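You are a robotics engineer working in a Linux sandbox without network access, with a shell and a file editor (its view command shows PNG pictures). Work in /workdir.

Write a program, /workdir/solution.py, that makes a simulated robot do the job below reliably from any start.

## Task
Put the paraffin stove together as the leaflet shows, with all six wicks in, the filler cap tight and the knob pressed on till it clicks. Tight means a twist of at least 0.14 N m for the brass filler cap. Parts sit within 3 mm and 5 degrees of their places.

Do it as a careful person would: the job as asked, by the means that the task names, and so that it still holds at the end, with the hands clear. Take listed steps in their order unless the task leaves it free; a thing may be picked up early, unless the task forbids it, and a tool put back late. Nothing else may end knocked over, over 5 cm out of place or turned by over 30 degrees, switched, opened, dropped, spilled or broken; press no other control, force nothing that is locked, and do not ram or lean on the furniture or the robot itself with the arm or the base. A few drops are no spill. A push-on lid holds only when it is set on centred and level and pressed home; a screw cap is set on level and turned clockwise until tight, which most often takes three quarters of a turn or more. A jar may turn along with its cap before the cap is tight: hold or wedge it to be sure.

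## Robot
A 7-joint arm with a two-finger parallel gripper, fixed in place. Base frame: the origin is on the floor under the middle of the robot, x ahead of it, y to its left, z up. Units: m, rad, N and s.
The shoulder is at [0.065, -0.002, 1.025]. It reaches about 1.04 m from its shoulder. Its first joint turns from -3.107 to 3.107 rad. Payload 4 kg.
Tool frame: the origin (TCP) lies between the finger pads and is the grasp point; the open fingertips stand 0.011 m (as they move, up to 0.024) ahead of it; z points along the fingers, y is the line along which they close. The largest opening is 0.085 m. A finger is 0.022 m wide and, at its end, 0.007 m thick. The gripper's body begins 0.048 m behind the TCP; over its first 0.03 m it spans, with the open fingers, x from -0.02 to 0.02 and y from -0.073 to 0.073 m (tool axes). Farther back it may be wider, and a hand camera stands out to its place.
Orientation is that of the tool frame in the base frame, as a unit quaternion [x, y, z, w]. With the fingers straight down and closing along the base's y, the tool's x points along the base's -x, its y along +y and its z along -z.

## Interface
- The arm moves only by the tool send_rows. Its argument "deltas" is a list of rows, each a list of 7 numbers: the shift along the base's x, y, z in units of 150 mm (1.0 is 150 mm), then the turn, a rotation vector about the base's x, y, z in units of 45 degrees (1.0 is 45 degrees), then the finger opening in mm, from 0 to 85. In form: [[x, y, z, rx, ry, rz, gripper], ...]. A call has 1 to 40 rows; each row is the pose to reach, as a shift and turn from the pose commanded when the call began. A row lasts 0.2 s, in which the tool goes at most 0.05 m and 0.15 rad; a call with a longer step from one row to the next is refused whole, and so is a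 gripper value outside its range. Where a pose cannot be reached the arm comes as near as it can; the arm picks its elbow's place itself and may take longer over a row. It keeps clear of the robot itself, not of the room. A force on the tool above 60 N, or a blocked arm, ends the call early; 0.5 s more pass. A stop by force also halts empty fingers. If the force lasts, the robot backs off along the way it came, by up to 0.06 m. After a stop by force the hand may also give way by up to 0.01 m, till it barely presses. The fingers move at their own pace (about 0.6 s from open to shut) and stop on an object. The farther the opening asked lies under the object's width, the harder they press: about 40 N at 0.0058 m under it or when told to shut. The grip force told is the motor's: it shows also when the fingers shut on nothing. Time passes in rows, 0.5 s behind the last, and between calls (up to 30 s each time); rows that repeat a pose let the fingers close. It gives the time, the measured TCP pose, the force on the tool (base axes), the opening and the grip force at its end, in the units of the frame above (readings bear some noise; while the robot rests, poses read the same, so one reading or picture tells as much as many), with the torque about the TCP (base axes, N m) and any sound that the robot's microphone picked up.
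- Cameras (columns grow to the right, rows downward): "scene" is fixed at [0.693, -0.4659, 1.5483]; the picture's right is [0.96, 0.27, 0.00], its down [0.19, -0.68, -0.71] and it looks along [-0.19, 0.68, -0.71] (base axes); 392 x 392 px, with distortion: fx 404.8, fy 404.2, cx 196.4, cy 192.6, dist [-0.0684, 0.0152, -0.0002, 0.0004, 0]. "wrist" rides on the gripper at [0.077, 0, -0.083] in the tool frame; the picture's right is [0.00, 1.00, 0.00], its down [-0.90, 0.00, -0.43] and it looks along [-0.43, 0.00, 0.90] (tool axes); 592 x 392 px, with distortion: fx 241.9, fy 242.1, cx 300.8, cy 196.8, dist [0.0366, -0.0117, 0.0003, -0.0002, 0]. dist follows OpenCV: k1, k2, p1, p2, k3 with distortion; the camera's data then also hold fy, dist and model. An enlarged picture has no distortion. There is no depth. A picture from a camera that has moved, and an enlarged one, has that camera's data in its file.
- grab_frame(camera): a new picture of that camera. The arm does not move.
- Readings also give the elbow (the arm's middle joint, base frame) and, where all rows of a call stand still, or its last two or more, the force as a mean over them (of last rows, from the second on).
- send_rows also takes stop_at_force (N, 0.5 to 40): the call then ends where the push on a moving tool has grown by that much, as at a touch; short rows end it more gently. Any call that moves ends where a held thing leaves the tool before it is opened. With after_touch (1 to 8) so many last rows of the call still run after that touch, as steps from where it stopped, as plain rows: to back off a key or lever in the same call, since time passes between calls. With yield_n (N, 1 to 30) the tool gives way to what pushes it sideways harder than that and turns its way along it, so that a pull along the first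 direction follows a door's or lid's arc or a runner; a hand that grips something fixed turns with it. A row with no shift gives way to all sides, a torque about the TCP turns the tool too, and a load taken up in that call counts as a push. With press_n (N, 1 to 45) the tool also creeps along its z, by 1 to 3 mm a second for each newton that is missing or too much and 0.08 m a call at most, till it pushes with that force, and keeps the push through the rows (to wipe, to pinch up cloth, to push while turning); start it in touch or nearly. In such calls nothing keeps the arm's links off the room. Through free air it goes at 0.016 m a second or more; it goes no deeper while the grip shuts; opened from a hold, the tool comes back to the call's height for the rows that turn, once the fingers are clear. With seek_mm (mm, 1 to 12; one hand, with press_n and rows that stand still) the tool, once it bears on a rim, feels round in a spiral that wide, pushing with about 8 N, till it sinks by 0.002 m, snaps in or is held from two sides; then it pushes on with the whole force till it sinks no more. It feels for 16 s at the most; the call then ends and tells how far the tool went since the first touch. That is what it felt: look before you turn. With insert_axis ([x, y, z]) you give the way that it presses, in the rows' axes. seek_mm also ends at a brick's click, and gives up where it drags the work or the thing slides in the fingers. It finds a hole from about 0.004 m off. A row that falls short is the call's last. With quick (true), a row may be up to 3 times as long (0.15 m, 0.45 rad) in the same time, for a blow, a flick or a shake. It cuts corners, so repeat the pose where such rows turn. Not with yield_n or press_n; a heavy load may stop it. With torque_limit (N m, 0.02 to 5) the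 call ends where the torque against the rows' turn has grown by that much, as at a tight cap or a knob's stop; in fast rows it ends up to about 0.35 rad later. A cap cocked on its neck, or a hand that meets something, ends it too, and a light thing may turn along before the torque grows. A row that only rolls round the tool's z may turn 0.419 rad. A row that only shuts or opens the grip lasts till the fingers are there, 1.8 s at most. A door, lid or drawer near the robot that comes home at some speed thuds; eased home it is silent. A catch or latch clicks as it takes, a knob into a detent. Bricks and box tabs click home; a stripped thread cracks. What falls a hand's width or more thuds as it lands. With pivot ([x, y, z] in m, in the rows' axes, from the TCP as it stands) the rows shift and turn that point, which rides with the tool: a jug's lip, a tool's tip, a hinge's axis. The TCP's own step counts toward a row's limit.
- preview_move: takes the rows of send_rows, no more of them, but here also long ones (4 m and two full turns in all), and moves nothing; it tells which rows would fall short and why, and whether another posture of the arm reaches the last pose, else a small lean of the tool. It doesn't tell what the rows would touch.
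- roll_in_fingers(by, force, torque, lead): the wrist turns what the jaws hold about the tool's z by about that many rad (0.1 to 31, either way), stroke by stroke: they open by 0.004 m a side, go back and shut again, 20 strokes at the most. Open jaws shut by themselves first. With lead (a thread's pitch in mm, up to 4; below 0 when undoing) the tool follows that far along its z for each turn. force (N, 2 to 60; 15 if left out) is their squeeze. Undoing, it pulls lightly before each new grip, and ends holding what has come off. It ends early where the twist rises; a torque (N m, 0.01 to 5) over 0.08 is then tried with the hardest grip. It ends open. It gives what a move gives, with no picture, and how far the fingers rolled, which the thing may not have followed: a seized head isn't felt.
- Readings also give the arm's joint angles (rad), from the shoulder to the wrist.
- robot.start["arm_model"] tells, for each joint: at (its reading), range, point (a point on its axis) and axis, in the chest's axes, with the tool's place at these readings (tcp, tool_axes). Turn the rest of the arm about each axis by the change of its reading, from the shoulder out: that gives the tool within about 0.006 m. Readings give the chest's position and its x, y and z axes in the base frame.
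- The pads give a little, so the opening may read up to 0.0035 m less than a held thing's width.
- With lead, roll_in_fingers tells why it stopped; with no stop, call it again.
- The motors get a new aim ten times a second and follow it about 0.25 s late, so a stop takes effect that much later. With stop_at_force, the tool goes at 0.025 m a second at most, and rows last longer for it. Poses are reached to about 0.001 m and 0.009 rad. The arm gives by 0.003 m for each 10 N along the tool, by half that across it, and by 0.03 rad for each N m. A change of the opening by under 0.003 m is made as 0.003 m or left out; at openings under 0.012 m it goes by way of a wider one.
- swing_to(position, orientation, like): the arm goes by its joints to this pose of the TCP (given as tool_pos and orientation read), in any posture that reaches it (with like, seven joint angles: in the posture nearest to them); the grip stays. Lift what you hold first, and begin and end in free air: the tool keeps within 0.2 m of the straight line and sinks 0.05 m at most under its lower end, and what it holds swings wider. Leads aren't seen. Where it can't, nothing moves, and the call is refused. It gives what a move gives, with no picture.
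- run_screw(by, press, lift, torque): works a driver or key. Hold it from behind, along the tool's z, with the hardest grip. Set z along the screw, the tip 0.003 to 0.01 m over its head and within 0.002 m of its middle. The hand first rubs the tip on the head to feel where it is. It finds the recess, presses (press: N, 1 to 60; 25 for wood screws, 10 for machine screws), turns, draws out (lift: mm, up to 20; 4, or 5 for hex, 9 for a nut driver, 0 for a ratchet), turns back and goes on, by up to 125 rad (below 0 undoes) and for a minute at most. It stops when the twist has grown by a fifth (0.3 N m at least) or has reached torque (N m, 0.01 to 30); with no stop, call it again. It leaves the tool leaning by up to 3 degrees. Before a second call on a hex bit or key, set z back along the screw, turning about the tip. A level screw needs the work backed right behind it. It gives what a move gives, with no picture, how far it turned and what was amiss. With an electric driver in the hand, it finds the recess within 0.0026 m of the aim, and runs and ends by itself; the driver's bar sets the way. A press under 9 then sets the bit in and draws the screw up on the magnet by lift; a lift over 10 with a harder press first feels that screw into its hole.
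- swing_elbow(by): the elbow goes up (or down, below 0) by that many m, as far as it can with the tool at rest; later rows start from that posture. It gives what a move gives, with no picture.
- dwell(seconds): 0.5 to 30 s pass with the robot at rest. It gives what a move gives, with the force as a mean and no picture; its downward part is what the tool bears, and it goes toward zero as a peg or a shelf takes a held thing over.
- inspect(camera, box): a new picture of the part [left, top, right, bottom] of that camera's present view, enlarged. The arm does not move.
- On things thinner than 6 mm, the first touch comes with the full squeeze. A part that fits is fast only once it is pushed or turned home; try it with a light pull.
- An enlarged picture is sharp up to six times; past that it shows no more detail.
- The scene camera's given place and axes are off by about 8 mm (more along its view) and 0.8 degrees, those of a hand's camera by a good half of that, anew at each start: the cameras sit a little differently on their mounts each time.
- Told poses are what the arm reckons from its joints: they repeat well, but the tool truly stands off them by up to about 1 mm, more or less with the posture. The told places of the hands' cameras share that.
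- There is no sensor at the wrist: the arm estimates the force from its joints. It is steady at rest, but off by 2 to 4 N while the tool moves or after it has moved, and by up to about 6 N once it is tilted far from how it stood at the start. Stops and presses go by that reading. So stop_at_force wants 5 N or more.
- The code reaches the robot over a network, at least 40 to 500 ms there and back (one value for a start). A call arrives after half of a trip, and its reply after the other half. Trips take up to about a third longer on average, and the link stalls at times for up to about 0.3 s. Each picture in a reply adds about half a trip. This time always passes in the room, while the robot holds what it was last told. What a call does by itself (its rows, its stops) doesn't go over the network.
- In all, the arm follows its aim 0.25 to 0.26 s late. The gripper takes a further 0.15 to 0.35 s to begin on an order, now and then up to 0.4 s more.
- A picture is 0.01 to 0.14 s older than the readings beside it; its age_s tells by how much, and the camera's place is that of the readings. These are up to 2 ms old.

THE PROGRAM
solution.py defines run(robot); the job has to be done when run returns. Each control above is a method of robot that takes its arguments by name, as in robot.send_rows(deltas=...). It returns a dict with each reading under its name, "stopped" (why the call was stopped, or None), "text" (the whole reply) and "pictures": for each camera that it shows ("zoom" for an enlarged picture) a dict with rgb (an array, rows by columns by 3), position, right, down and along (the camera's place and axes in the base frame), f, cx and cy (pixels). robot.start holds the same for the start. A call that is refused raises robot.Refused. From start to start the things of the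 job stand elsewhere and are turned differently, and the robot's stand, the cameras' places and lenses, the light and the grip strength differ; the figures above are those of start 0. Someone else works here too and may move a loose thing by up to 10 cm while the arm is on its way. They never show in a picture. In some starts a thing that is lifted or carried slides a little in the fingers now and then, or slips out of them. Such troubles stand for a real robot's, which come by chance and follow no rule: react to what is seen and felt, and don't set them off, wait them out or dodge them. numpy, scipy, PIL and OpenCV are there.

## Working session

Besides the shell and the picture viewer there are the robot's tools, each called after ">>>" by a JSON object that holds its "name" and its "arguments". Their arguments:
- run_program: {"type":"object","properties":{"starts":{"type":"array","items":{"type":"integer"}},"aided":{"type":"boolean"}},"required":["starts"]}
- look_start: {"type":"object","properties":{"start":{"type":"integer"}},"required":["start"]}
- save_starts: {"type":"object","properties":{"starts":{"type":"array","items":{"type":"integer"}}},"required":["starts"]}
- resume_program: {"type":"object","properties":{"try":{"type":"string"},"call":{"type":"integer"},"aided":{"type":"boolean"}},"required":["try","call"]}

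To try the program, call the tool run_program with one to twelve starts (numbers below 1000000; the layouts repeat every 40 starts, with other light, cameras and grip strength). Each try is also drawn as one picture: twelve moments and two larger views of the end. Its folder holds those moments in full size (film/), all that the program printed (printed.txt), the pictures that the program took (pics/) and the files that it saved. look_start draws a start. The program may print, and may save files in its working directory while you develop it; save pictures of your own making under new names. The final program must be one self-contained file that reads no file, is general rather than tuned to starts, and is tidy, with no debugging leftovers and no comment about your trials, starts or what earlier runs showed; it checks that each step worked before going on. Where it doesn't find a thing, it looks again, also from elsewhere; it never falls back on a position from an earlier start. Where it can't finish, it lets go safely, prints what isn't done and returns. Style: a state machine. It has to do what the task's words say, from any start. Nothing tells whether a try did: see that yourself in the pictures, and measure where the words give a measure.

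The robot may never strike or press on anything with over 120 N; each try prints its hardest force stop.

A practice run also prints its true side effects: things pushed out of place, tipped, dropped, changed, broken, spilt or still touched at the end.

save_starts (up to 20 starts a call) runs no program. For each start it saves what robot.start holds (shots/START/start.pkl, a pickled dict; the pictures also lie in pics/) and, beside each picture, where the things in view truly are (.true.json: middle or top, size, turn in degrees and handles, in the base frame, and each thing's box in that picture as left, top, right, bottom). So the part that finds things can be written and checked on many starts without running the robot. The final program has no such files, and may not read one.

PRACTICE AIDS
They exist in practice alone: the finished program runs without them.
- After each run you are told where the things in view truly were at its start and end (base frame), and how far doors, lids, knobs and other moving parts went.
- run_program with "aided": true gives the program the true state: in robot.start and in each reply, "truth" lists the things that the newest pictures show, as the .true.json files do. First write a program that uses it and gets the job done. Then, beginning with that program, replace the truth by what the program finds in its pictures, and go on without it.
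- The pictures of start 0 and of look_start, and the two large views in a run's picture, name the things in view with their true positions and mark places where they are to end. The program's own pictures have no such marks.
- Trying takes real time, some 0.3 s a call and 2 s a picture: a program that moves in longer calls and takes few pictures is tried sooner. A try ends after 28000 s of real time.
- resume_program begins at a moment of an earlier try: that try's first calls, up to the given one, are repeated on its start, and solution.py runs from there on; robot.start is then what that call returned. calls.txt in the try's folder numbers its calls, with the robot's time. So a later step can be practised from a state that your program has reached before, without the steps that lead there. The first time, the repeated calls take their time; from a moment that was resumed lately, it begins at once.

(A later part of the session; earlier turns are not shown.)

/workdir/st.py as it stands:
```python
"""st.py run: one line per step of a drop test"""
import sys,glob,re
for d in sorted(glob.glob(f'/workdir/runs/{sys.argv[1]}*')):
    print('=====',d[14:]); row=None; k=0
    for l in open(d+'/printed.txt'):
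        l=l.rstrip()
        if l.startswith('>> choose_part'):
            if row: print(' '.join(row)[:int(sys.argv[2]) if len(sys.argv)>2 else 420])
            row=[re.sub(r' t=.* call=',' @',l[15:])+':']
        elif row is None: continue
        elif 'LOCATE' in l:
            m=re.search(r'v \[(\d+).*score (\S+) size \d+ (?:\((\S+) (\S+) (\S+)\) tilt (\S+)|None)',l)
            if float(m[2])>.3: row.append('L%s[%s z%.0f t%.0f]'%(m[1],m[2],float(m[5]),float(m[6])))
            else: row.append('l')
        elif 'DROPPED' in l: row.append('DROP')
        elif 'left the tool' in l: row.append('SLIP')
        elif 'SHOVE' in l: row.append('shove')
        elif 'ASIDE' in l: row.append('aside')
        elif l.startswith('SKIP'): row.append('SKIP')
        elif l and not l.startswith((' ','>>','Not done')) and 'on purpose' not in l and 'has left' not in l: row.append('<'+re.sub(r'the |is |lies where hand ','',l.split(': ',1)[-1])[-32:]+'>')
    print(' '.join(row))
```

>>> {"name": "run_program", "arguments": {"starts": [89,166,160,171,172,173,174,175,176,177,178,179], "aided": true}}

```text
start 89: the program ran to its end; ended at 866 s after 437 calls; force stops 0; side effects: none; picture: runs/031_start89/film.png
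truly, at the start (base frame, m): stove tank middle [0.513, 0.357, 0.79], turned -45.0 degrees; cotton wick middle [0.15, 0.55, 0.772], turned -31.0 degrees; cotton wick middle [0.186, 0.529, 0.772], turned -31.0 degrees; cotton wick middle [0.222, 0.507, 0.772], turned -31.0 degrees; cotton wick middle [0.258, 0.485, 0.772], turned -31.0 degrees; cotton wick middle [0.293, 0.464, 0.772], turned -31.0 degrees; cotton wick middle [0.172, 0.588, 0.772], turned -31.0 degrees; stove leg middle [0.244, 0.545, 0.818], turned -31.0 degrees; stove leg middle [0.28, 0.523, 0.818], turned -31.0 degrees; stove leg middle [0.316, 0.501, 0.818], turned -31.0 degrees; inner burner sleeve middle [0.602, 0.059, 0.77], turned 116.0 degrees; outer burner sleeve middle [0.531, 0.14, 0.775], turned 48.0 degrees; green chimney middle [0.418, 0.536, 0.787], turned -45.0 degrees; black top ring middle [0.742, 0.163, 0.748], turned -45.0 degrees; pan support middle [0.392, 0.769, 0.755], turned 122.0 degrees; brass filler cap middle [0.725, -0.026, 0.748], turned -64.0 degrees
truly, at the end (base frame, m): stove tank middle [0.514, 0.354, 0.79], turned -47.0 degrees; cotton wick middle [0.504, 0.323, 0.822], turned -61.0 degrees; cotton wick middle [0.492, 0.379, 0.822], turned -62.0 degrees; cotton wick middle [0.536, 0.33, 0.822], turned -93.0 degrees; cotton wick middle [0.524, 0.386, 0.822], turned -92.0 degrees; cotton wick middle [0.546, 0.362, 0.822], turned -18.0 degrees; cotton wick middle [0.482, 0.348, 0.822], turned -62.0 degrees; stove leg middle [0.531, 0.274, 0.868], turned -17.0 degrees; stove leg middle [0.436, 0.379, 0.868], turned -122.0 degrees; stove leg middle [0.575, 0.41, 0.868], turned -77.0 degrees; inner burner sleeve middle [0.514, 0.355, 0.855], turned 158.0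 degrees; outer burner sleeve middle [0.514, 0.355, 0.86], turned 59.0 degrees; green chimney middle [0.514, 0.355, 0.872], turned -61.0 degrees; black top ring middle [0.513, 0.355, 0.938], turned -48.0 degrees; pan support middle [0.513, 0.355, 0.941], turned 133.0 degrees; brass filler cap middle [0.452, 0.298, 0.837], turned -5.0 degrees

start 166: the program ran to its end; ended at 747 s after 412 calls; force stops 0; side effects: none; picture: runs/031_start166/film.png
truly, at the start (base frame, m): stove tank middle [0.442, 0.357, 0.79], turned -45.0 degrees; cotton wick middle [0.094, 0.504, 0.772], turned -47.0 degrees; cotton wick middle [0.123, 0.473, 0.772], turned -47.0 degrees; cotton wick middle [0.152, 0.442, 0.772], turned -47.0 degrees; cotton wick middle [0.18, 0.412, 0.772], turned -47.0 degrees; cotton wick middle [0.209, 0.381, 0.772], turned -47.0 degrees; cotton wick middle [0.127, 0.534, 0.772], turned -47.0 degrees; stove leg middle [0.184, 0.472, 0.818], turned -47.0 degrees; stove leg middle [0.212, 0.442, 0.818], turned -47.0 degrees; stove leg middle [0.241, 0.411, 0.818], turned -47.0 degrees; inner burner sleeve middle [0.552, 0.071, 0.77], turned -117.0 degrees; outer burner sleeve middle [0.478, 0.16, 0.775], turned -45.0 degrees; green chimney middle [0.308, 0.509, 0.787], turned 45.0 degrees; black top ring middle [0.672, 0.163, 0.748], turned -45.0 degrees; pan support middle [0.208, 0.652, 0.755], turned -54.0 degrees; brass filler cap middle [0.634, -0.066, 0.748], turned 97.0 degrees
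truly, at the end (base frame, m): stove tank middle [0.442, 0.356, 0.79], turned -47.0 degrees; cotton wick middle [0.41, 0.349, 0.822], turned -107.0 degrees; cotton wick middle [0.42, 0.38, 0.822], turned -62.0 degrees; cotton wick middle [0.465, 0.332, 0.822], turned -62.0 degrees; cotton wick middle [0.452, 0.388, 0.822], turned 13.0 degrees; cotton wick middle [0.474, 0.363, 0.822], turned -17.0 degrees; cotton wick middle [0.432, 0.324, 0.822], turned -92.0 degrees; stove leg middle [0.461, 0.276, 0.868], turned -32.0 degrees; stove leg middle [0.364, 0.38, 0.868], turned -122.0 degrees; stove leg middle [0.502, 0.412, 0.868], turned -77.0 degrees; inner burner sleeve middle [0.443, 0.355, 0.855], turned -90.0 degrees; outer burner sleeve middle [0.443, 0.356, 0.86], turned -19.0 degrees; green chimney middle [0.442, 0.357, 0.872], turned 12.0 degrees; black top ring middle [0.441, 0.356, 0.938], turned -47.0 degrees; pan support middle [0.44, 0.356, 0.941], turned -47.0 degrees; brass filler cap middle [0.381, 0.299, 0.837], turned 111.0 degrees

start 160: the program ran to its end; ended at 734 s after 406 calls; force stops 0; side effects: none; picture: runs/031_start160/film.png
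truly, at the start (base frame, m): stove tank middle [0.576, 0.366, 0.79], turned -48.0 degrees; cotton wick middle [0.235, 0.527, 0.772], turned -44.0 degrees; cotton wick middle [0.265, 0.498, 0.772], turned -44.0 degrees; cotton wick middle [0.295, 0.468, 0.772], turned -44.0 degrees; cotton wick middle [0.325, 0.439, 0.772], turned -44.0 degrees; cotton wick middle [0.355, 0.41, 0.772], turned -44.0 degrees; cotton wick middle [0.265, 0.558, 0.772], turned -44.0 degrees; stove leg middle [0.326, 0.5, 0.818], turned -44.0 degrees; stove leg middle [0.356, 0.47, 0.818], turned -44.0 degrees; stove leg middle [0.386, 0.441, 0.818], turned -44.0 degrees; inner burner sleeve middle [0.55, 0.174, 0.77], turned -64.0 degrees; outer burner sleeve middle [0.641, 0.137, 0.775], turned -44.0 degrees; green chimney middle [0.463, 0.529, 0.787], turned -43.0 degrees; black top ring middle [0.828, 0.17, 0.748], turned -44.0 degrees; pan support middle [0.38, 0.693, 0.755], turned 145.0 degrees; brass filler cap middle [0.799, -0.022, 0.748], turned 68.0 degrees
truly, at the end (base frame, m): stove tank middle [0.579, 0.361, 0.79], turned -54.0 degrees; cotton wick middle [0.547, 0.358, 0.822], turned -99.0 degrees; cotton wick middle [0.559, 0.387, 0.822], turned -69.0 degrees; cotton wick middle [0.599, 0.334, 0.822], turned -84.0 degrees; cotton wick middle [0.592, 0.391, 0.822], turned -38.0 degrees; cotton wick middle [0.611, 0.365, 0.822], turned -24.0 degrees; cotton wick middle [0.566, 0.33, 0.822], turned -83.0 degrees; stove leg middle [0.588, 0.279, 0.868], turned -24.0 degrees; stove leg middle [0.504, 0.394, 0.868], turned -130.0 degrees; stove leg middle [0.646, 0.41, 0.868], turned -99.0 degrees; inner burner sleeve middle [0.58, 0.362, 0.855], turned -42.0 degrees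; outer burner sleeve middle [0.58, 0.361, 0.86], turned -39.0 degrees; green chimney middle [0.579, 0.362, 0.872], turned -65.0 degrees; black top ring middle [0.579, 0.361, 0.938], turned -54.0 degrees; pan support middle [0.579, 0.361, 0.941], turned 126.0 degrees; brass filler cap middle [0.512, 0.311, 0.837], turned 107.0 degrees

start 171: the program ran to its end; ended at 705 s after 420 calls; force stops 0; side effects: none; picture: runs/031_start171/film.png
truly, at the start (base frame, m): stove tank middle [0.561, 0.338, 0.79], turned -45.0 degrees; cotton wick middle [0.176, 0.49, 0.772], turned -48.0 degrees; cotton wick middle [0.204, 0.459, 0.772], turned -48.0 degrees; cotton wick middle [0.232, 0.428, 0.772], turned -48.0 degrees; cotton wick middle [0.259, 0.396, 0.772], turned -48.0 degrees; cotton wick middle [0.287, 0.365, 0.772], turned -48.0 degrees; cotton wick middle [0.209, 0.52, 0.772], turned -48.0 degrees; stove leg middle [0.265, 0.457, 0.818], turned -48.0 degrees; stove leg middle [0.292, 0.425, 0.818], turned -48.0 degrees; stove leg middle [0.32, 0.394, 0.818], turned -48.0 degrees; inner burner sleeve middle [0.624, 0.042, 0.77], turned -49.0 degrees; outer burner sleeve middle [0.584, 0.125, 0.775], turned -45.0 degrees; green chimney middle [0.451, 0.496, 0.787], turned -39.0 degrees; black top ring middle [0.795, 0.113, 0.748], turned -42.0 degrees; pan support middle [0.303, 0.704, 0.755], turned 43.0 degrees; brass filler cap middle [0.726, -0.03, 0.748], turned 42.0 degrees
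truly, at the end (base frame, m): stove tank middle [0.562, 0.337, 0.79], turned -46.0 degrees; cotton wick middle [0.53, 0.329, 0.822], turned -91.0 degrees; cotton wick middle [0.539, 0.361, 0.822], turned -61.0 degrees; cotton wick middle [0.585, 0.312, 0.822], turned -76.0 degrees; cotton wick middle [0.571, 0.368, 0.822], turned -76.0 degrees; cotton wick middle [0.594, 0.344, 0.822], turned -31.0 degrees; cotton wick middle [0.553, 0.305, 0.822], turned -91.0 degrees; stove leg middle [0.582, 0.257, 0.868], turned -31.0 degrees; stove leg middle [0.483, 0.36, 0.868], turned -121.0 degrees; stove leg middle [0.621, 0.393, 0.868], turned -91.0 degrees; inner burner sleeve middle [0.562, 0.336, 0.855], turned -4.0 degrees; outer burner sleeve middle [0.562, 0.336, 0.86], turned -15.0 degrees; green chimney middle [0.563, 0.337, 0.872], turned -57.0 degrees; black top ring middle [0.563, 0.336, 0.938], turned -46.0 degrees; pan support middle [0.563, 0.336, 0.941], turned 43.0 degrees; brass filler cap middle [0.502, 0.279, 0.837], turned 74.0 degrees

start 172: the program ran to its end; ended at 847 s after 439 calls; force stops 0; side effects: none; picture: runs/031_start172/film.png
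truly, at the start (base frame, m): stove tank middle [0.45, 0.387, 0.79], turned -47.0 degrees; cotton wick middle [0.092, 0.496, 0.772], turned -45.0 degrees; cotton wick middle [0.122, 0.466, 0.772], turned -45.0 degrees; cotton wick middle [0.151, 0.436, 0.772], turned -45.0 degrees; cotton wick middle [0.18, 0.406, 0.772], turned -45.0 degrees; cotton wick middle [0.21, 0.376, 0.772], turned -45.0 degrees; cotton wick middle [0.123, 0.527, 0.772], turned -45.0 degrees; stove leg middle [0.182, 0.467, 0.818], turned -45.0 degrees; stove leg middle [0.212, 0.437, 0.818], turned -45.0 degrees; stove leg middle [0.241, 0.407, 0.818], turned -45.0 degrees; inner burner sleeve middle [0.507, 0.06, 0.77], turned 61.0 degrees; outer burner sleeve middle [0.493, 0.183, 0.775], turned -47.0 degrees; green chimney middle [0.316, 0.525, 0.787], turned 34.0 degrees; black top ring middle [0.69, 0.145, 0.748], turned -45.0 degrees; pan support middle [0.196, 0.728, 0.755], turned 136.0 degrees; brass filler cap middle [0.615, 0.013, 0.748], turned -23.0 degrees
truly, at the end (base frame, m): stove tank middle [0.449, 0.387, 0.79], turned -47.0 degrees; cotton wick middle [0.417, 0.38, 0.822], turned -62.0 degrees; cotton wick middle [0.427, 0.412, 0.822], turned -63.0 degrees; cotton wick middle [0.471, 0.363, 0.822], turned -63.0 degrees; cotton wick middle [0.459, 0.418, 0.822], turned -2.0 degrees; cotton wick middle [0.481, 0.395, 0.822], turned -18.0 degrees; cotton wick middle [0.439, 0.356, 0.822], turned -92.0 degrees; stove leg middle [0.467, 0.307, 0.868], turned -32.0 degrees; stove leg middle [0.371, 0.411, 0.868], turned -123.0 degrees; stove leg middle [0.51, 0.443, 0.868], turned -92.0 degrees; inner burner sleeve middle [0.449, 0.388, 0.855], turned 88.0 degrees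; outer burner sleeve middle [0.449, 0.387, 0.86], turned -33.0 degrees; green chimney middle [0.449, 0.386, 0.872], turned 18.0 degrees; black top ring middle [0.449, 0.386, 0.938], turned -48.0 degrees; pan support middle [0.449, 0.386, 0.941], turned 133.0 degrees; brass filler cap middle [0.387, 0.33, 0.837], turned 21.0 degrees

start 173: the program ran to its end; ended at 756 s after 425 calls; force stops 0; side effects: none; picture: runs/031_start173/film.png
truly, at the start (base frame, m): stove tank middle [0.513, 0.286, 0.79], turned -45.0 degrees; cotton wick middle [0.186, 0.449, 0.772], turned -60.0 degrees; cotton wick middle [0.207, 0.412, 0.772], turned -60.0 degrees; cotton wick middle [0.228, 0.376, 0.772], turned -60.0 degrees; cotton wick middle [0.249, 0.339, 0.772], turned -60.0 degrees; cotton wick middle [0.27, 0.303, 0.772], turned -60.0 degrees; cotton wick middle [0.224, 0.471, 0.772], turned -60.0 degrees; stove leg middle [0.266, 0.398, 0.818], turned -60.0 degrees; stove leg middle [0.287, 0.361, 0.818], turned -60.0 degrees; stove leg middle [0.308, 0.325, 0.818], turned -60.0 degrees; inner burner sleeve middle [0.592, 0.002, 0.77], turned -148.0 degrees; outer burner sleeve middle [0.549, 0.089, 0.775], turned -45.0 degrees; green chimney middle [0.381, 0.473, 0.787], turned -35.0 degrees; black top ring middle [0.749, 0.063, 0.748], turned -49.0 degrees; pan support middle [0.27, 0.608, 0.755], turned -127.0 degrees; brass filler cap middle [0.656, -0.052, 0.748], turned -48.0 degrees
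truly, at the end (base frame, m): stove tank middle [0.512, 0.286, 0.79], turned -45.0 degrees; cotton wick middle [0.48, 0.277, 0.822], turned -105.0 degrees; cotton wick middle [0.488, 0.309, 0.822], turned -75.0 degrees; cotton wick middle [0.535, 0.262, 0.822], turned -29.0 degrees; cotton wick middle [0.521, 0.318, 0.822], turned -45.0 degrees; cotton wick middle [0.544, 0.294, 0.822], turned -30.0 degrees; cotton wick middle [0.503, 0.254, 0.822], turned -105.0 degrees; stove leg middle [0.533, 0.207, 0.868], turned -15.0 degrees; stove leg middle [0.433, 0.307, 0.868], turned -120.0 degrees; stove leg middle [0.57, 0.344, 0.868], turned -119.0 degrees; inner burner sleeve middle [0.513, 0.286, 0.855], turned -118.0 degrees; outer burner sleeve middle [0.512, 0.286, 0.86], turned -14.0 degrees; green chimney middle [0.513, 0.286, 0.872], turned -50.0 degrees; black top ring middle [0.513, 0.286, 0.938], turned -45.0 degrees; pan support middle [0.513, 0.286, 0.941], turned -135.0 degrees; brass filler cap middle [0.453, 0.227, 0.837], turned -18.0 degrees

start 174: the program ran to its end; ended at 728 s after 410 calls; force stops 0; side effects: none; picture: runs/031_start174/film.png
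truly, at the start (base frame, m): stove tank middle [0.477, 0.393, 0.79], turned -45.0 degrees; cotton wick middle [0.134, 0.564, 0.772], turned -48.0 degrees; cotton wick middle [0.162, 0.533, 0.772], turned -48.0 degrees; cotton wick middle [0.19, 0.501, 0.772], turned -48.0 degrees; cotton wick middle [0.218, 0.47, 0.772], turned -48.0 degrees; cotton wick middle [0.246, 0.439, 0.772], turned -48.0 degrees; cotton wick middle [0.167, 0.593, 0.772], turned -48.0 degrees; stove leg middle [0.223, 0.531, 0.818], turned -48.0 degrees; stove leg middle [0.251, 0.5, 0.818], turned -48.0 degrees; stove leg middle [0.279, 0.468, 0.818], turned -48.0 degrees; inner burner sleeve middle [0.618, 0.314, 0.77], turned 44.0 degrees; outer burner sleeve middle [0.45, 0.175, 0.775], turned -133.0 degrees; green chimney middle [0.351, 0.568, 0.787], turned 154.0 degrees; black top ring middle [0.706, 0.187, 0.748], turned -45.0 degrees; pan support middle [0.249, 0.8, 0.755], turned -83.0 degrees; brass filler cap middle [0.682, -0.037, 0.748], turned 84.0 degrees
truly, at the end (base frame, m): stove tank middle [0.482, 0.386, 0.79], turned -51.0 degrees; cotton wick middle [0.449, 0.381, 0.822], turned -67.0 degrees; cotton wick middle [0.461, 0.411, 0.822], turned -67.0 degrees; cotton wick middle [0.502, 0.36, 0.822], turned -81.0 degrees; cotton wick middle [0.493, 0.417, 0.822], turned -37.0 degrees; cotton wick middle [0.515, 0.391, 0.822], turned -21.0 degrees; cotton wick middle [0.469, 0.355, 0.822], turned -96.0 degrees; stove leg middle [0.494, 0.305, 0.868], turned -36.0 degrees; stove leg middle [0.405, 0.416, 0.868], turned -127.0 degrees; stove leg middle [0.546, 0.437, 0.868], turned -66.0 degrees; inner burner sleeve middle [0.482, 0.386, 0.855], turned 68.0 degrees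; outer burner sleeve middle [0.482, 0.386, 0.86], turned -109.0 degrees; green chimney middle [0.481, 0.387, 0.872], turned 131.0 degrees; black top ring middle [0.48, 0.386, 0.938], turned -51.0 degrees; pan support middle [0.48, 0.386, 0.941], turned -142.0 degrees; brass filler cap middle [0.416, 0.333, 0.837], turned 79.0 degrees

start 175: the program ran to its end; ended at 800 s after 417 calls; force stops 0; side effects: none; picture: runs/031_start175/film.png
truly, at the start (base frame, m): stove tank middle [0.548, 0.392, 0.79], turned -45.0 degrees; cotton wick middle [0.246, 0.535, 0.772], turned -55.0 degrees; cotton wick middle [0.27, 0.501, 0.772], turned -55.0 degrees; cotton wick middle [0.295, 0.466, 0.772], turned -55.0 degrees; cotton wick middle [0.319, 0.432, 0.772], turned -55.0 degrees; cotton wick middle [0.343, 0.398, 0.772], turned -55.0 degrees; cotton wick middle [0.282, 0.56, 0.772], turned -55.0 degrees; stove leg middle [0.331, 0.492, 0.818], turned -55.0 degrees; stove leg middle [0.355, 0.457, 0.818], turned -55.0 degrees; stove leg middle [0.379, 0.423, 0.818], turned -55.0 degrees; inner burner sleeve middle [0.631, 0.104, 0.77], turned -55.0 degrees; outer burner sleeve middle [0.568, 0.172, 0.775], turned 134.0 degrees; green chimney middle [0.419, 0.589, 0.787], turned -53.0 degrees; black top ring middle [0.762, 0.23, 0.748], turned -132.0 degrees; pan support middle [0.317, 0.755, 0.755], turned 170.0 degrees; brass filler cap middle [0.692, 0.053, 0.748], turned -26.0 degrees
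truly, at the end (base frame, m): stove tank middle [0.548, 0.392, 0.79], turned -46.0 degrees; cotton wick middle [0.516, 0.383, 0.822], turned -91.0 degrees; cotton wick middle [0.525, 0.415, 0.822], turned -75.0 degrees; cotton wick middle [0.572, 0.368, 0.822], turned -91.0 degrees; cotton wick middle [0.557, 0.424, 0.822], turned -76.0 degrees; cotton wick middle [0.58, 0.4, 0.822], turned -17.0 degrees; cotton wick middle [0.539, 0.36, 0.822], turned -76.0 degrees; stove leg middle [0.569, 0.313, 0.868], turned -31.0 degrees; stove leg middle [0.469, 0.414, 0.868], turned -135.0 degrees; stove leg middle [0.607, 0.449, 0.868], turned -107.0 degrees; inner burner sleeve middle [0.549, 0.392, 0.855], turned -11.0 degrees; outer burner sleeve middle [0.548, 0.392, 0.86], turned 149.0 degrees; green chimney middle [0.548, 0.393, 0.872], turned -69.0 degrees; black top ring middle [0.549, 0.391, 0.938], turned -46.0 degrees; pan support middle [0.549, 0.391, 0.941], turned 135.0 degrees; brass filler cap middle [0.488, 0.333, 0.837], turned 19.0 degrees

start 176: the program ran to its end; ended at 710 s after 414 calls; force stops 0; side effects: none; picture: runs/031_start176/film.png
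truly, at the start (base frame, m): stove tank middle [0.492, 0.343, 0.79], turned -45.0 degrees; cotton wick middle [0.168, 0.484, 0.772], turned -46.0 degrees; cotton wick middle [0.197, 0.454, 0.772], turned -46.0 degrees; cotton wick middle [0.227, 0.424, 0.772], turned -46.0 degrees; cotton wick middle [0.256, 0.394, 0.772], turned -46.0 degrees; cotton wick middle [0.286, 0.364, 0.772], turned -46.0 degrees; cotton wick middle [0.199, 0.515, 0.772], turned -46.0 degrees; stove leg middle [0.258, 0.455, 0.818], turned -46.0 degrees; stove leg middle [0.288, 0.425, 0.818], turned -46.0 degrees; stove leg middle [0.317, 0.395, 0.818], turned -46.0 degrees; inner burner sleeve middle [0.686, 0.355, 0.77], turned -141.0 degrees; outer burner sleeve middle [0.543, 0.142, 0.775], turned -51.0 degrees; green chimney middle [0.417, 0.552, 0.787], turned -48.0 degrees; black top ring middle [0.742, 0.163, 0.748], turned -45.0 degrees; pan support middle [0.331, 0.728, 0.755], turned -21.0 degrees; brass filler cap middle [0.667, 0.032, 0.748], turned -135.0 degrees
truly, at the end (base frame, m): stove tank middle [0.491, 0.343, 0.79], turned -45.0 degrees; cotton wick middle [0.459, 0.334, 0.822], turned -90.0 degrees; cotton wick middle [0.467, 0.366, 0.822], turned -59.0 degrees; cotton wick middle [0.515, 0.319, 0.822], turned -75.0 degrees; cotton wick middle [0.499, 0.375, 0.822], turned -90.0 degrees; cotton wick middle [0.522, 0.351, 0.822], turned -60.0 degrees; cotton wick middle [0.482, 0.311, 0.822], turned -90.0 degrees; stove leg middle [0.513, 0.263, 0.868], turned -29.0 degrees; stove leg middle [0.412, 0.363, 0.868], turned -119.0 degrees; stove leg middle [0.549, 0.4, 0.868], turned -75.0 degrees; inner burner sleeve middle [0.491, 0.343, 0.855], turned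 99.0 degrees; outer burner sleeve middle [0.491, 0.343, 0.86], turned -38.0 degrees; green chimney middle [0.491, 0.344, 0.872], turned -61.0 degrees; black top ring middle [0.49, 0.343, 0.938], turned -45.0 degrees; pan support middle [0.491, 0.343, 0.941], turned -45.0 degrees; brass filler cap middle [0.432, 0.283, 0.837], turned -89.0 degrees

start 177: the program ran to its end; ended at 926 s after 507 calls; force stops 0; side effects: none; picture: runs/031_start177/film.png
truly, at the start (base frame, m): stove tank middle [0.548, 0.322, 0.79], turned -45.0 degrees; cotton wick middle [0.234, 0.442, 0.772], turned -45.0 degrees; cotton wick middle [0.264, 0.413, 0.772], turned -45.0 degrees; cotton wick middle [0.293, 0.383, 0.772], turned -45.0 degrees; cotton wick middle [0.323, 0.354, 0.772], turned -45.0 degrees; cotton wick middle [0.353, 0.324, 0.772], turned -45.0 degrees; cotton wick middle [0.265, 0.474, 0.772], turned -45.0 degrees; stove leg middle [0.324, 0.415, 0.818], turned -45.0 degrees; stove leg middle [0.354, 0.385, 0.818], turned -45.0 degrees; stove leg middle [0.384, 0.356, 0.818], turned -45.0 degrees; inner burner sleeve middle [0.635, 0.021, 0.77], turned -44.0 degrees; outer burner sleeve middle [0.584, 0.124, 0.775], turned -45.0 degrees; green chimney middle [0.425, 0.487, 0.787], turned -52.0 degrees; black top ring middle [0.778, 0.127, 0.748], turned -45.0 degrees; pan support middle [0.236, 0.637, 0.755], turned 39.0 degrees; brass filler cap middle [0.715, -0.044, 0.748], turned -51.0 degrees
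truly, at the end (base frame, m): stove tank middle [0.547, 0.321, 0.79], turned -45.0 degrees; cotton wick middle [0.515, 0.314, 0.822], turned -92.0 degrees; cotton wick middle [0.555, 0.353, 0.822], turned -75.0 degrees; cotton wick middle [0.579, 0.329, 0.822], turned -75.0 degrees; cotton wick middle [0.538, 0.29, 0.822], turned -90.0 degrees; stove leg middle [0.568, 0.242, 0.868], turned -1.0 degrees; stove leg middle [0.468, 0.343, 0.868], turned -108.0 degrees; stove leg middle [0.605, 0.38, 0.868], turned -90.0 degrees; inner burner sleeve middle [0.547, 0.321, 0.855], turned -16.0 degrees; outer burner sleeve middle [0.546, 0.321, 0.86], turned -16.0 degrees; green chimney middle [0.546, 0.322, 0.872], turned -72.0 degrees; black top ring middle [0.546, 0.322, 0.938], turned -45.0 degrees; pan support middle [0.545, 0.323, 0.941], turned 45.0 degrees; brass filler cap middle [0.488, 0.262, 0.837], turned -20.0 degrees; red wick knob middle [0.628, 0.299, 0.837], turned -2.0 degrees; leaflet middle [0.713, 0.514, 0.873], turned -46.0 degrees

start 178: the program ran to its end; ended at 787 s after 428 calls; force stops 0; side effects: none; picture: runs/031_start178/film.png
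truly, at the start (base frame, m): stove tank middle [0.565, 0.344, 0.79], turned -47.0 degrees; cotton wick middle [0.223, 0.457, 0.772], turned -45.0 degrees; cotton wick middle [0.252, 0.428, 0.772], turned -45.0 degrees; cotton wick middle [0.282, 0.398, 0.772], turned -45.0 degrees; cotton wick middle [0.312, 0.368, 0.772], turned -45.0 degrees; cotton wick middle [0.342, 0.339, 0.772], turned -45.0 degrees; cotton wick middle [0.254, 0.489, 0.772], turned -45.0 degrees; stove leg middle [0.313, 0.429, 0.818], turned -45.0 degrees; stove leg middle [0.343, 0.4, 0.818], turned -45.0 degrees; stove leg middle [0.373, 0.37, 0.818], turned -45.0 degrees; inner burner sleeve middle [0.755, -0.073, 0.77], turned -52.0 degrees; outer burner sleeve middle [0.576, 0.113, 0.775], turned -42.0 degrees; green chimney middle [0.412, 0.501, 0.787], turned 129.0 degrees; black top ring middle [0.773, 0.144, 0.748], turned -47.0 degrees; pan support middle [0.296, 0.662, 0.755], turned -12.0 degrees; brass filler cap middle [0.66, 0.023, 0.748], turned -173.0 degrees
truly, at the end (base frame, m): stove tank middle [0.565, 0.344, 0.79], turned -48.0 degrees; cotton wick middle [0.533, 0.337, 0.822], turned -93.0 degrees; cotton wick middle [0.586, 0.32, 0.822], turned -79.0 degrees; cotton wick middle [0.575, 0.375, 0.822], turned -78.0 degrees; cotton wick middle [0.597, 0.351, 0.822], turned -79.0 degrees; cotton wick middle [0.554, 0.313, 0.822], turned -93.0 degrees; stove leg middle [0.581, 0.263, 0.868], turned -18.0 degrees; stove leg middle [0.487, 0.37, 0.868], turned -123.0 degrees; stove leg middle [0.626, 0.399, 0.868], turned -78.0 degrees; inner burner sleeve middle [0.565, 0.345, 0.855], turned -10.0 degrees; outer burner sleeve middle [0.565, 0.344, 0.86], turned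 -30.0 degrees; green chimney middle [0.565, 0.345, 0.872], turned 110.0 degrees; black top ring middle [0.564, 0.344, 0.938], turned -49.0 degrees; pan support middle [0.564, 0.345, 0.941], turned -48.0 degrees; brass filler cap middle [0.502, 0.288, 0.837], turned -143.0 degrees; leaflet middle [0.708, 0.523, 0.873], turned -45.0 degrees

start 179: the program ran to its end; ended at 833 s after 415 calls; force stops 0; side effects: none; picture: runs/031_start179/film.png
truly, at the start (base frame, m): stove tank middle [0.477, 0.393, 0.79], turned -45.0 degrees; cotton wick middle [0.128, 0.571, 0.772], turned -45.0 degrees; cotton wick middle [0.157, 0.541, 0.772], turned -45.0 degrees; cotton wick middle [0.187, 0.511, 0.772], turned -45.0 degrees; cotton wick middle [0.217, 0.481, 0.772], turned -45.0 degrees; cotton wick middle [0.246, 0.451, 0.772], turned -45.0 degrees; cotton wick middle [0.159, 0.602, 0.772], turned -45.0 degrees; stove leg middle [0.218, 0.542, 0.818], turned -45.0 degrees; stove leg middle [0.248, 0.512, 0.818], turned -45.0 degrees; stove leg middle [0.277, 0.482, 0.818], turned -45.0 degrees; inner burner sleeve middle [0.571, 0.122, 0.77], turned -50.0 degrees; outer burner sleeve middle [0.513, 0.195, 0.775], turned -45.0 degrees; green chimney middle [0.361, 0.55, 0.787], turned 147.0 degrees; black top ring middle [0.729, 0.178, 0.748], turned -43.0 degrees; pan support middle [0.258, 0.73, 0.755], turned -169.0 degrees; brass filler cap middle [0.647, 0.026, 0.748], turned 39.0 degrees
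truly, at the end (base frame, m): stove tank middle [0.48, 0.386, 0.79], turned -50.0 degrees; cotton wick middle [0.447, 0.381, 0.822], turned -110.0 degrees; cotton wick middle [0.459, 0.411, 0.822], turned -80.0 degrees; cotton wick middle [0.502, 0.362, 0.822], turned -80.0 degrees; cotton wick middle [0.492, 0.417, 0.822], turned -34.0 degrees; cotton wick middle [0.513, 0.393, 0.822], turned -20.0 degrees; cotton wick middle [0.469, 0.356, 0.822], turned -80.0 degrees; stove leg middle [0.495, 0.306, 0.868], turned -19.0 degrees; stove leg middle [0.403, 0.414, 0.868], turned -139.0 degrees; stove leg middle [0.543, 0.44, 0.868], turned -64.0 degrees; inner burner sleeve middle [0.481, 0.386, 0.855], turned -9.0 degrees; outer burner sleeve middle [0.481, 0.386, 0.86], turned -33.0 degrees; green chimney middle [0.48, 0.386, 0.872], turned 143.0 degrees; black top ring middle [0.48, 0.386, 0.938], turned -50.0 degrees; pan support middle [0.48, 0.386, 0.941], turned 131.0 degrees; brass filler cap middle [0.416, 0.332, 0.837], turned 80.0 degrees
```

```bash
cd /workdir && ls && wc -l src/*.py && cat mk.sh && awk 'length>120' src/*.py | head && ls runs | tail -15
```

```text
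an.py
dev.py
exp
mk.sh
pics
prof.py
runs
shots
show.py
slips.py
solution.py
src
src_v1
src_v2
src_v3
src_v4
src_v5
src_v6
src_v7
src_v8
st.py
start0
sub.py
t1.py
t10.py
t11.py
t12.py
t13.py
t14.py
t15.py
t16.py
t17.py
t18.py
t19.py
t2.py
t20.py
t21.py
t22.py
t23.py
t24.py
t25.py
t26.py
t27.py
t28.py
t29.py
t3.py
t30.py
t31.py
t32.py
t33.py
t34.py
t35.py
t36.py
t37.py
t38.py
t39.py
t4.py
t40.py
t41.py
t42.py
t43.py
t44.py
t45.py
t46.py
t47.py
t48.py
t49.py
t5.py
t50.py
t51.py
t52.py
t53.py
t54.py
t55.py
t56.py
t57.py
t58.py
t59.py
t6.py
t60.py
t61.py
t62.py
t63.py
t64.py
t65.py
t66.py
t67.py
t68.py
t69.py
t7.py
t70.py
t71.py
t72.py
t73.py
t74.py
t75.py
t76.py
t77.py
t78.py
t8.py
t9.py
tmp
tools.py
    22 src/a_head.py
   178 src/b_geom.py
   335 src/c_shapes.py
   364 src/d_view.py
   249 src/e_arm.py
   469 src/f_room.py
   412 src/g_eyes.py
   405 src/h_job.py
  2434 total
#!/bin/bash
cd /workdir; cat src/*.py "$@" > solution.py; python -c "import solution"
030_start169
030_start170
030_start89
031_start160
031_start166
031_start171
031_start172
031_start173
031_start174
031_start175
031_start176
031_start177
031_start178
031_start179
031_start89
```

```bash
cd /workdir && python st.py 031 2>&1 | tail -40; cat exp/hooks.py
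```

```text
leg @359:
top ring @381:
pan support @405:
 @427: <The stove complete.>
===== 031_start179
knob @36:
filler cap @69:
wick @99:
wick @121:
wick @143:
wick @165:
wick @187:
wick @209:
inner sleeve @231:
outer sleeve @253:
chimney @274:
leg @295:
leg @317:
leg @347:
top ring @370:
pan support @392:
 @414: <The stove complete.>
===== 031_start89
knob @37:
filler cap @71:
wick @102:
wick @124:
wick @146:
wick @169:
wick @191:
wick @213:
inner sleeve @235:
outer sleeve @257: <outer sleeve not where it was> L117[0.68 z-0 t0]
chimney @303:
leg @324:
leg @347:
leg @370:
top ring @392:
pan support @414:
 @436: <The stove complete.>


# ======== development hooks
import pickle, time, functools, sys
np.set_printoptions(precision=1, suppress=True, linewidth=200)
DEV = dict(job=None, n=0, log=[], photos=[], t0=time.process_time(), clock=0, calls=0, drop=None, drops={}, skip=False, rng=np.random.default_rng(1))
def _pose_txt(p):
    if p is None: return 'None'
    j = DEV['job']; z = j.room.table
    return '(%.1f %.1f %.1f) tilt %.1f dir %.0f yaw %.1f' % (p[0,3]*1e3, p[1,3]*1e3, (p[2,3]-z)*1e3, tilt_of(p)/DEG, bearing(axis(p))/DEG, yaw(p)/DEG)
def _snap(job):
    r = job.room; T = [r.tank, r.rack, *r.parts]
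    return dict(mount=job.arm.mount.offset, table=r.table, opening=job.arm.opening, tool=job.arm.tool, width=job.arm.width, done=job.steps_done, part=T.index(job.part) if job.part in T else None,
        things=[(None if t.pose is None else t.pose.copy(), T.index(t.base) if t.base else None, [s is t.step for s in STEPS].index(True) if t.step else None) for t in T])
def _state(name):
    f = getattr(Job, name)
    @functools.wraps(f)
    def g(self, *a):
        DEV['job'] = self
        print('>>', name, self.step.kind.name if self.steps_done < len(STEPS) else '', 't=%.0f cpu=%.0f call=%d' % (DEV['clock'], time.process_time()-DEV['t0'], DEV['calls']))
        if name in ('choose_part', 'approach'): DEV['log'].append(dict(what=name, snap=_snap(self), call=DEV['calls']))
        return f(self, *a)
    setattr(Job, name, g)
for _n in 'find_tank survey choose_part search approach make_room shove take_hold carry line_up lower let_go set_down press_knob tighten_cap recover give_up finish'.split(): _state(_n)
_read0 = Arm._read
def _read(self, r):
    DEV['clock'] = r.get('clock', 0); DEV['q'] = r.get('joint angles')
    extra = [l for l in r.get('text','').split('\n') if l and l.split(':')[0] not in ('clock','tool_pos','orientation','wrist_force','moment','gripper_width','grasp_force','joint angles','elbow','chest position','chest axes','mean force') and 'joints allow' not in l]
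    if r.get('stopped') or r.get('heard') or ('out of reach' in r.get('text','') and 'short by' in r['text']):
        print('   !!', (r.get('stopped') or '').replace('the force on the tool changed by as much as was asked; the commanded pose now lies on the row\'s line, as far along as the tool got','TOUCH'), '|', r.get('heard'), '| F', np.array(r['wrist_force']), 'w %.1f' % (r['gripper_width']*1e3), 'tcp', np.array(r['tool_pos'])*1e3, 'q', np.array(r['joint angles']), [e[:190] for e in extra if not e.startswith(('stopped','heard','stops so'))])
    return _read0(self, r)
Arm._read = _read
_photo0 = Arm.photo
def _photo(self, *a, **k):
    v = _photo0(self, *a, **k); v.n = DEV['n']; DEV['n'] += 1; DEV['photos'].append(dict(tool=v.tool, width=v.width, truth=DEV.get('truth'), clock=DEV['clock'], tag=DEV.get('tag')))
    return v
Arm.photo = _photo
TN = {'knob':'red wick knob','filler cap':'brass filler cap','wick':'cotton wick','inner sleeve':'inner burner sleeve','outer sleeve':'outer burner sleeve','chimney':'green chimney','leg':'stove leg','top ring':'black top ring','pan support':'pan support','tank':'stove tank'}
def _true(kind, pose):
    T = DEV.get('truth') or []
    T = T.get('things', []) if isinstance(T, dict) else T
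    L = [t for t in T if t['name'] == TN[kind.name]]
    if not L or pose is None: return ''
    c = apply(pose, kind.shape.middle)
    t = min(L, key=lambda t: norm(t['centre'] - c))
    return '| T-e %s tilt %s yaw %s' % ((t['centre'] - c) * 1e3, t['tilt'], t['yaw'])
def _keep(name, *results):
    f = globals()[name]
    def g(*a, **k):
        r = f(*a, **k); DEV.setdefault('r_' + name, []).append(r); return r
    globals()[name] = g
_keep('fit'); _keep('settle')
def _eye(name, report):
    f = getattr(Eyes, name)
    def g(self, *a, **k):
        job = DEV['job']; snap = _snap(job); n0 = DEV['n']; DEV['r_fit'] = []; DEV['r_settle'] = []; t0 = time.process_time()
        r = f(self, *a, **k)
        ns = [v.n for v in a[1]] if name == 'locate' else list(range(n0, DEV['n']))
        print('     ', name, 'v', ns, report(self, r, *a))
        DEV['log'].append(dict(what=name, snap=snap, after=_snap(job), views=ns, args=[x for x in a if isinstance(x, np.ndarray)], result=tuple(r) if isinstance(r, Match) else r, call=DEV['calls']))
        return r
    setattr(Eyes, name, g)
_eye('measure_loose', lambda e, r, p: 'score %.2f %s %s' % (DEV['r_settle'][-1].score, _pose_txt(DEV['r_settle'][-1].pose), _true(p.kind, DEV['r_settle'][-1].pose)))
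_eye('measure_stove', lambda e, r, *a: 'scores %s %s %s' % (' '.join('%.2f' % m.score for m in DEV['r_settle']), _pose_txt(e.room.tank.pose), _true(TANK, e.room.tank.pose)))
_eye('measure_held', lambda e, r, p, h: '%s %s change %s %.1fdeg w %.1f %s' % (' '.join('%.2f/%.0f' % (m.score, m.merit) for m in DEV['r_fit'][:3]), 'SLID' * int(r[1]), (origin(e.arm.tool @ r[0]) - origin(e.arm.tool @ h)) * 1e3, turn_along([r[0], h]) / DEG, e.arm.width * 1e3, _true(p.kind, e.arm.tool @ r[0])))
_eye('measure_seated', lambda e, r, p, *a: '%s score %.2f off %s tilt %.1f yaw %.1f %s' % (' '.join('%.2f/%.0f' % (m.score, m.merit) for m in DEV['r_fit']), r.score, (origin(r.pose) - origin(e.room.seat(DEV['job'].step))) * 1e3, tilt_of(r.pose) / DEG, wrap(yaw(r.pose) - yaw(e.room.tank.pose), p.kind.symmetry or 1e-3) / DEG, _true(p.kind, r.pose)))
_eye('locate', lambda e, r, p, *a: 'candidates %d cpu %.0f' % (len(r), time.process_time() - DEV['t0']))
_eye('confirm', lambda e, r, p, *a: 'LOCATE %s score %.2f size %.0f %s %s' % (p.kind.name, r.score, r.size, _pose_txt(r.pose), _true(p.kind, r.pose)))
def _tool_txt(t): return 'rel %.0f pitch %.0f roll %.0f' % (wrap(heading_of(t)-azimuth_of(origin(t)))/DEG, pitch_of(t)/DEG, np.arcsin(t[2,1])/DEG)
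_bg0 = Planner.best_grip
def _bg(self):
    c, g = _bg0(self)
    if g is not None: print('      grip cost %.2f' % c, g.family, _tool_txt(g.tool), 'crowd %.1f' % self.crowding(g.tool, g.opening), 'open %.0f' % ((g.opening - g.width) * 1e3), _pose_txt(self.part.pose))
    return c, g
Planner.best_grip = _bg
_bs0 = Planner.best_setting
def _bs(self, held, width, bound=np.inf, aside=False):
    c, s = _bs0(self, held, width, bound, aside)
    if s is not None and np.isinf(bound): print('      setting cost %.2f' % c, 'seat' if s.on_seat else 'ASIDE', _tool_txt(s.tool), _pose_txt(s.tool @ held))
    return c, s
Planner.best_setting = _bs
_sh0 = Planner.best_shove
def _sh(self):
    t = _sh0(self)
    if t is not None: print('      SHOVE', _tool_txt(t[0]), origin(t[0]) * 1e3, (origin(t[1]) - origin(t[0])) * 1e3)
    return t
Planner.best_shove = _sh
_route0 = route
def route(start, goal, balls, columns, table, spacing, ground=None):
    way = _route0(start, goal, balls, columns, table, spacing, ground)
    job = DEV['job']
    if ground:
        DEV['log'].append(dict(what='route', snap=_snap(job), way=np.array(way), load=balls[-1], goal=goal))
        key = job.steps_done
        if DEV['drops'].get(key, 0) > 0:
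            pts = [origin(start) + UP * h for h in np.arange(0, way[0][2,3] - start[2,3], .016)] + [origin(p) for p in way]
            pts = [p for p in pts if p[2] > start[2,3] + 0.05] or pts[-1:]
            DEV['drop'] = pts[DEV['rng'].integers(len(pts))]
    return way
_send0 = Arm._send
def _send(self, poses, **o):
    if DEV['drop'] is not None and self.holding:
        hit = [k for k, p in enumerate(poses) if norm(origin(p) - DEV['drop']) < 0.016]
        if hit:
            k = max(hit[0] - 1, 0); poses = (poses + poses[-1:] * 3)[:k + 4][:40]; DEV['drop'] = None; DEV['drops'][DEV['job'].steps_done] -= 1
            rows = [[*(origin(p) - origin(self.aim)) / 0.15, *rotvec_of(p @ inverse(self.aim)) / (np.pi / 4), 0 if i < k else min(self.width * 1e3 + 14, 85)] for i, p in enumerate(poses)]
            self.holding = False; self._read(self.robot.send_rows(deltas=np.array(rows).tolist())); self._read(self.robot.dwell(seconds=.6)); self.opening = self.width
            print('   DROPPED on purpose at', origin(self.tool) * 1e3); raise Slipped('dropped on purpose')
    return _send0(self, poses, **o)
Arm._send = _send
class _Counter:
    def __init__(s, r): s._r = r
    def __getattr__(s, n):
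        a = getattr(s._r, n)
        if n in ('Refused', 'start'): return a
        def f(**k):
            DEV['calls'] += 1
            r = a(**k)
            if r.get('truth') is not None: DEV['truth'] = r['truth']
            return r
        return f
_give0 = Job.give_up
def _give(self):
    if not DEV['skip'] or self.part is None or self.step.kind in (RING, PAN): return _give0(self)
    if self.step.kind is LEG: STEPS[14:] = []
    if self.waiting: self.part = self.waiting
    print('SKIPPING', self.step.kind.name); _give0(self)
    if self.arm.holding: self.release()
    self.part.lose(); self.part.kind = RACK; self.steps_done += 1
    return self.choose_part
Job.give_up = _give
def run(robot):
    try:
        job = Job(_Counter(robot)); DEV['job'] = job
        DEV['rng'] = np.random.default_rng(int(abs(robot.start['tool_pos'][0]) * 1e6) + DEV.get('seed', 0))
        job.run()
    except Exception:
        import traceback; traceback.print_exc(file=sys.stdout); print('CRASH')
    finally:
        r = job.room
        pickle.dump(dict(log=DEV['log'], photos=DEV['photos'], clutter=r.clutter, free=r.free, map_points=r.map_points, cam=job.arm.camera_in_tool), open('log.pkl', 'wb'))
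        print(' ' * 3000)
```

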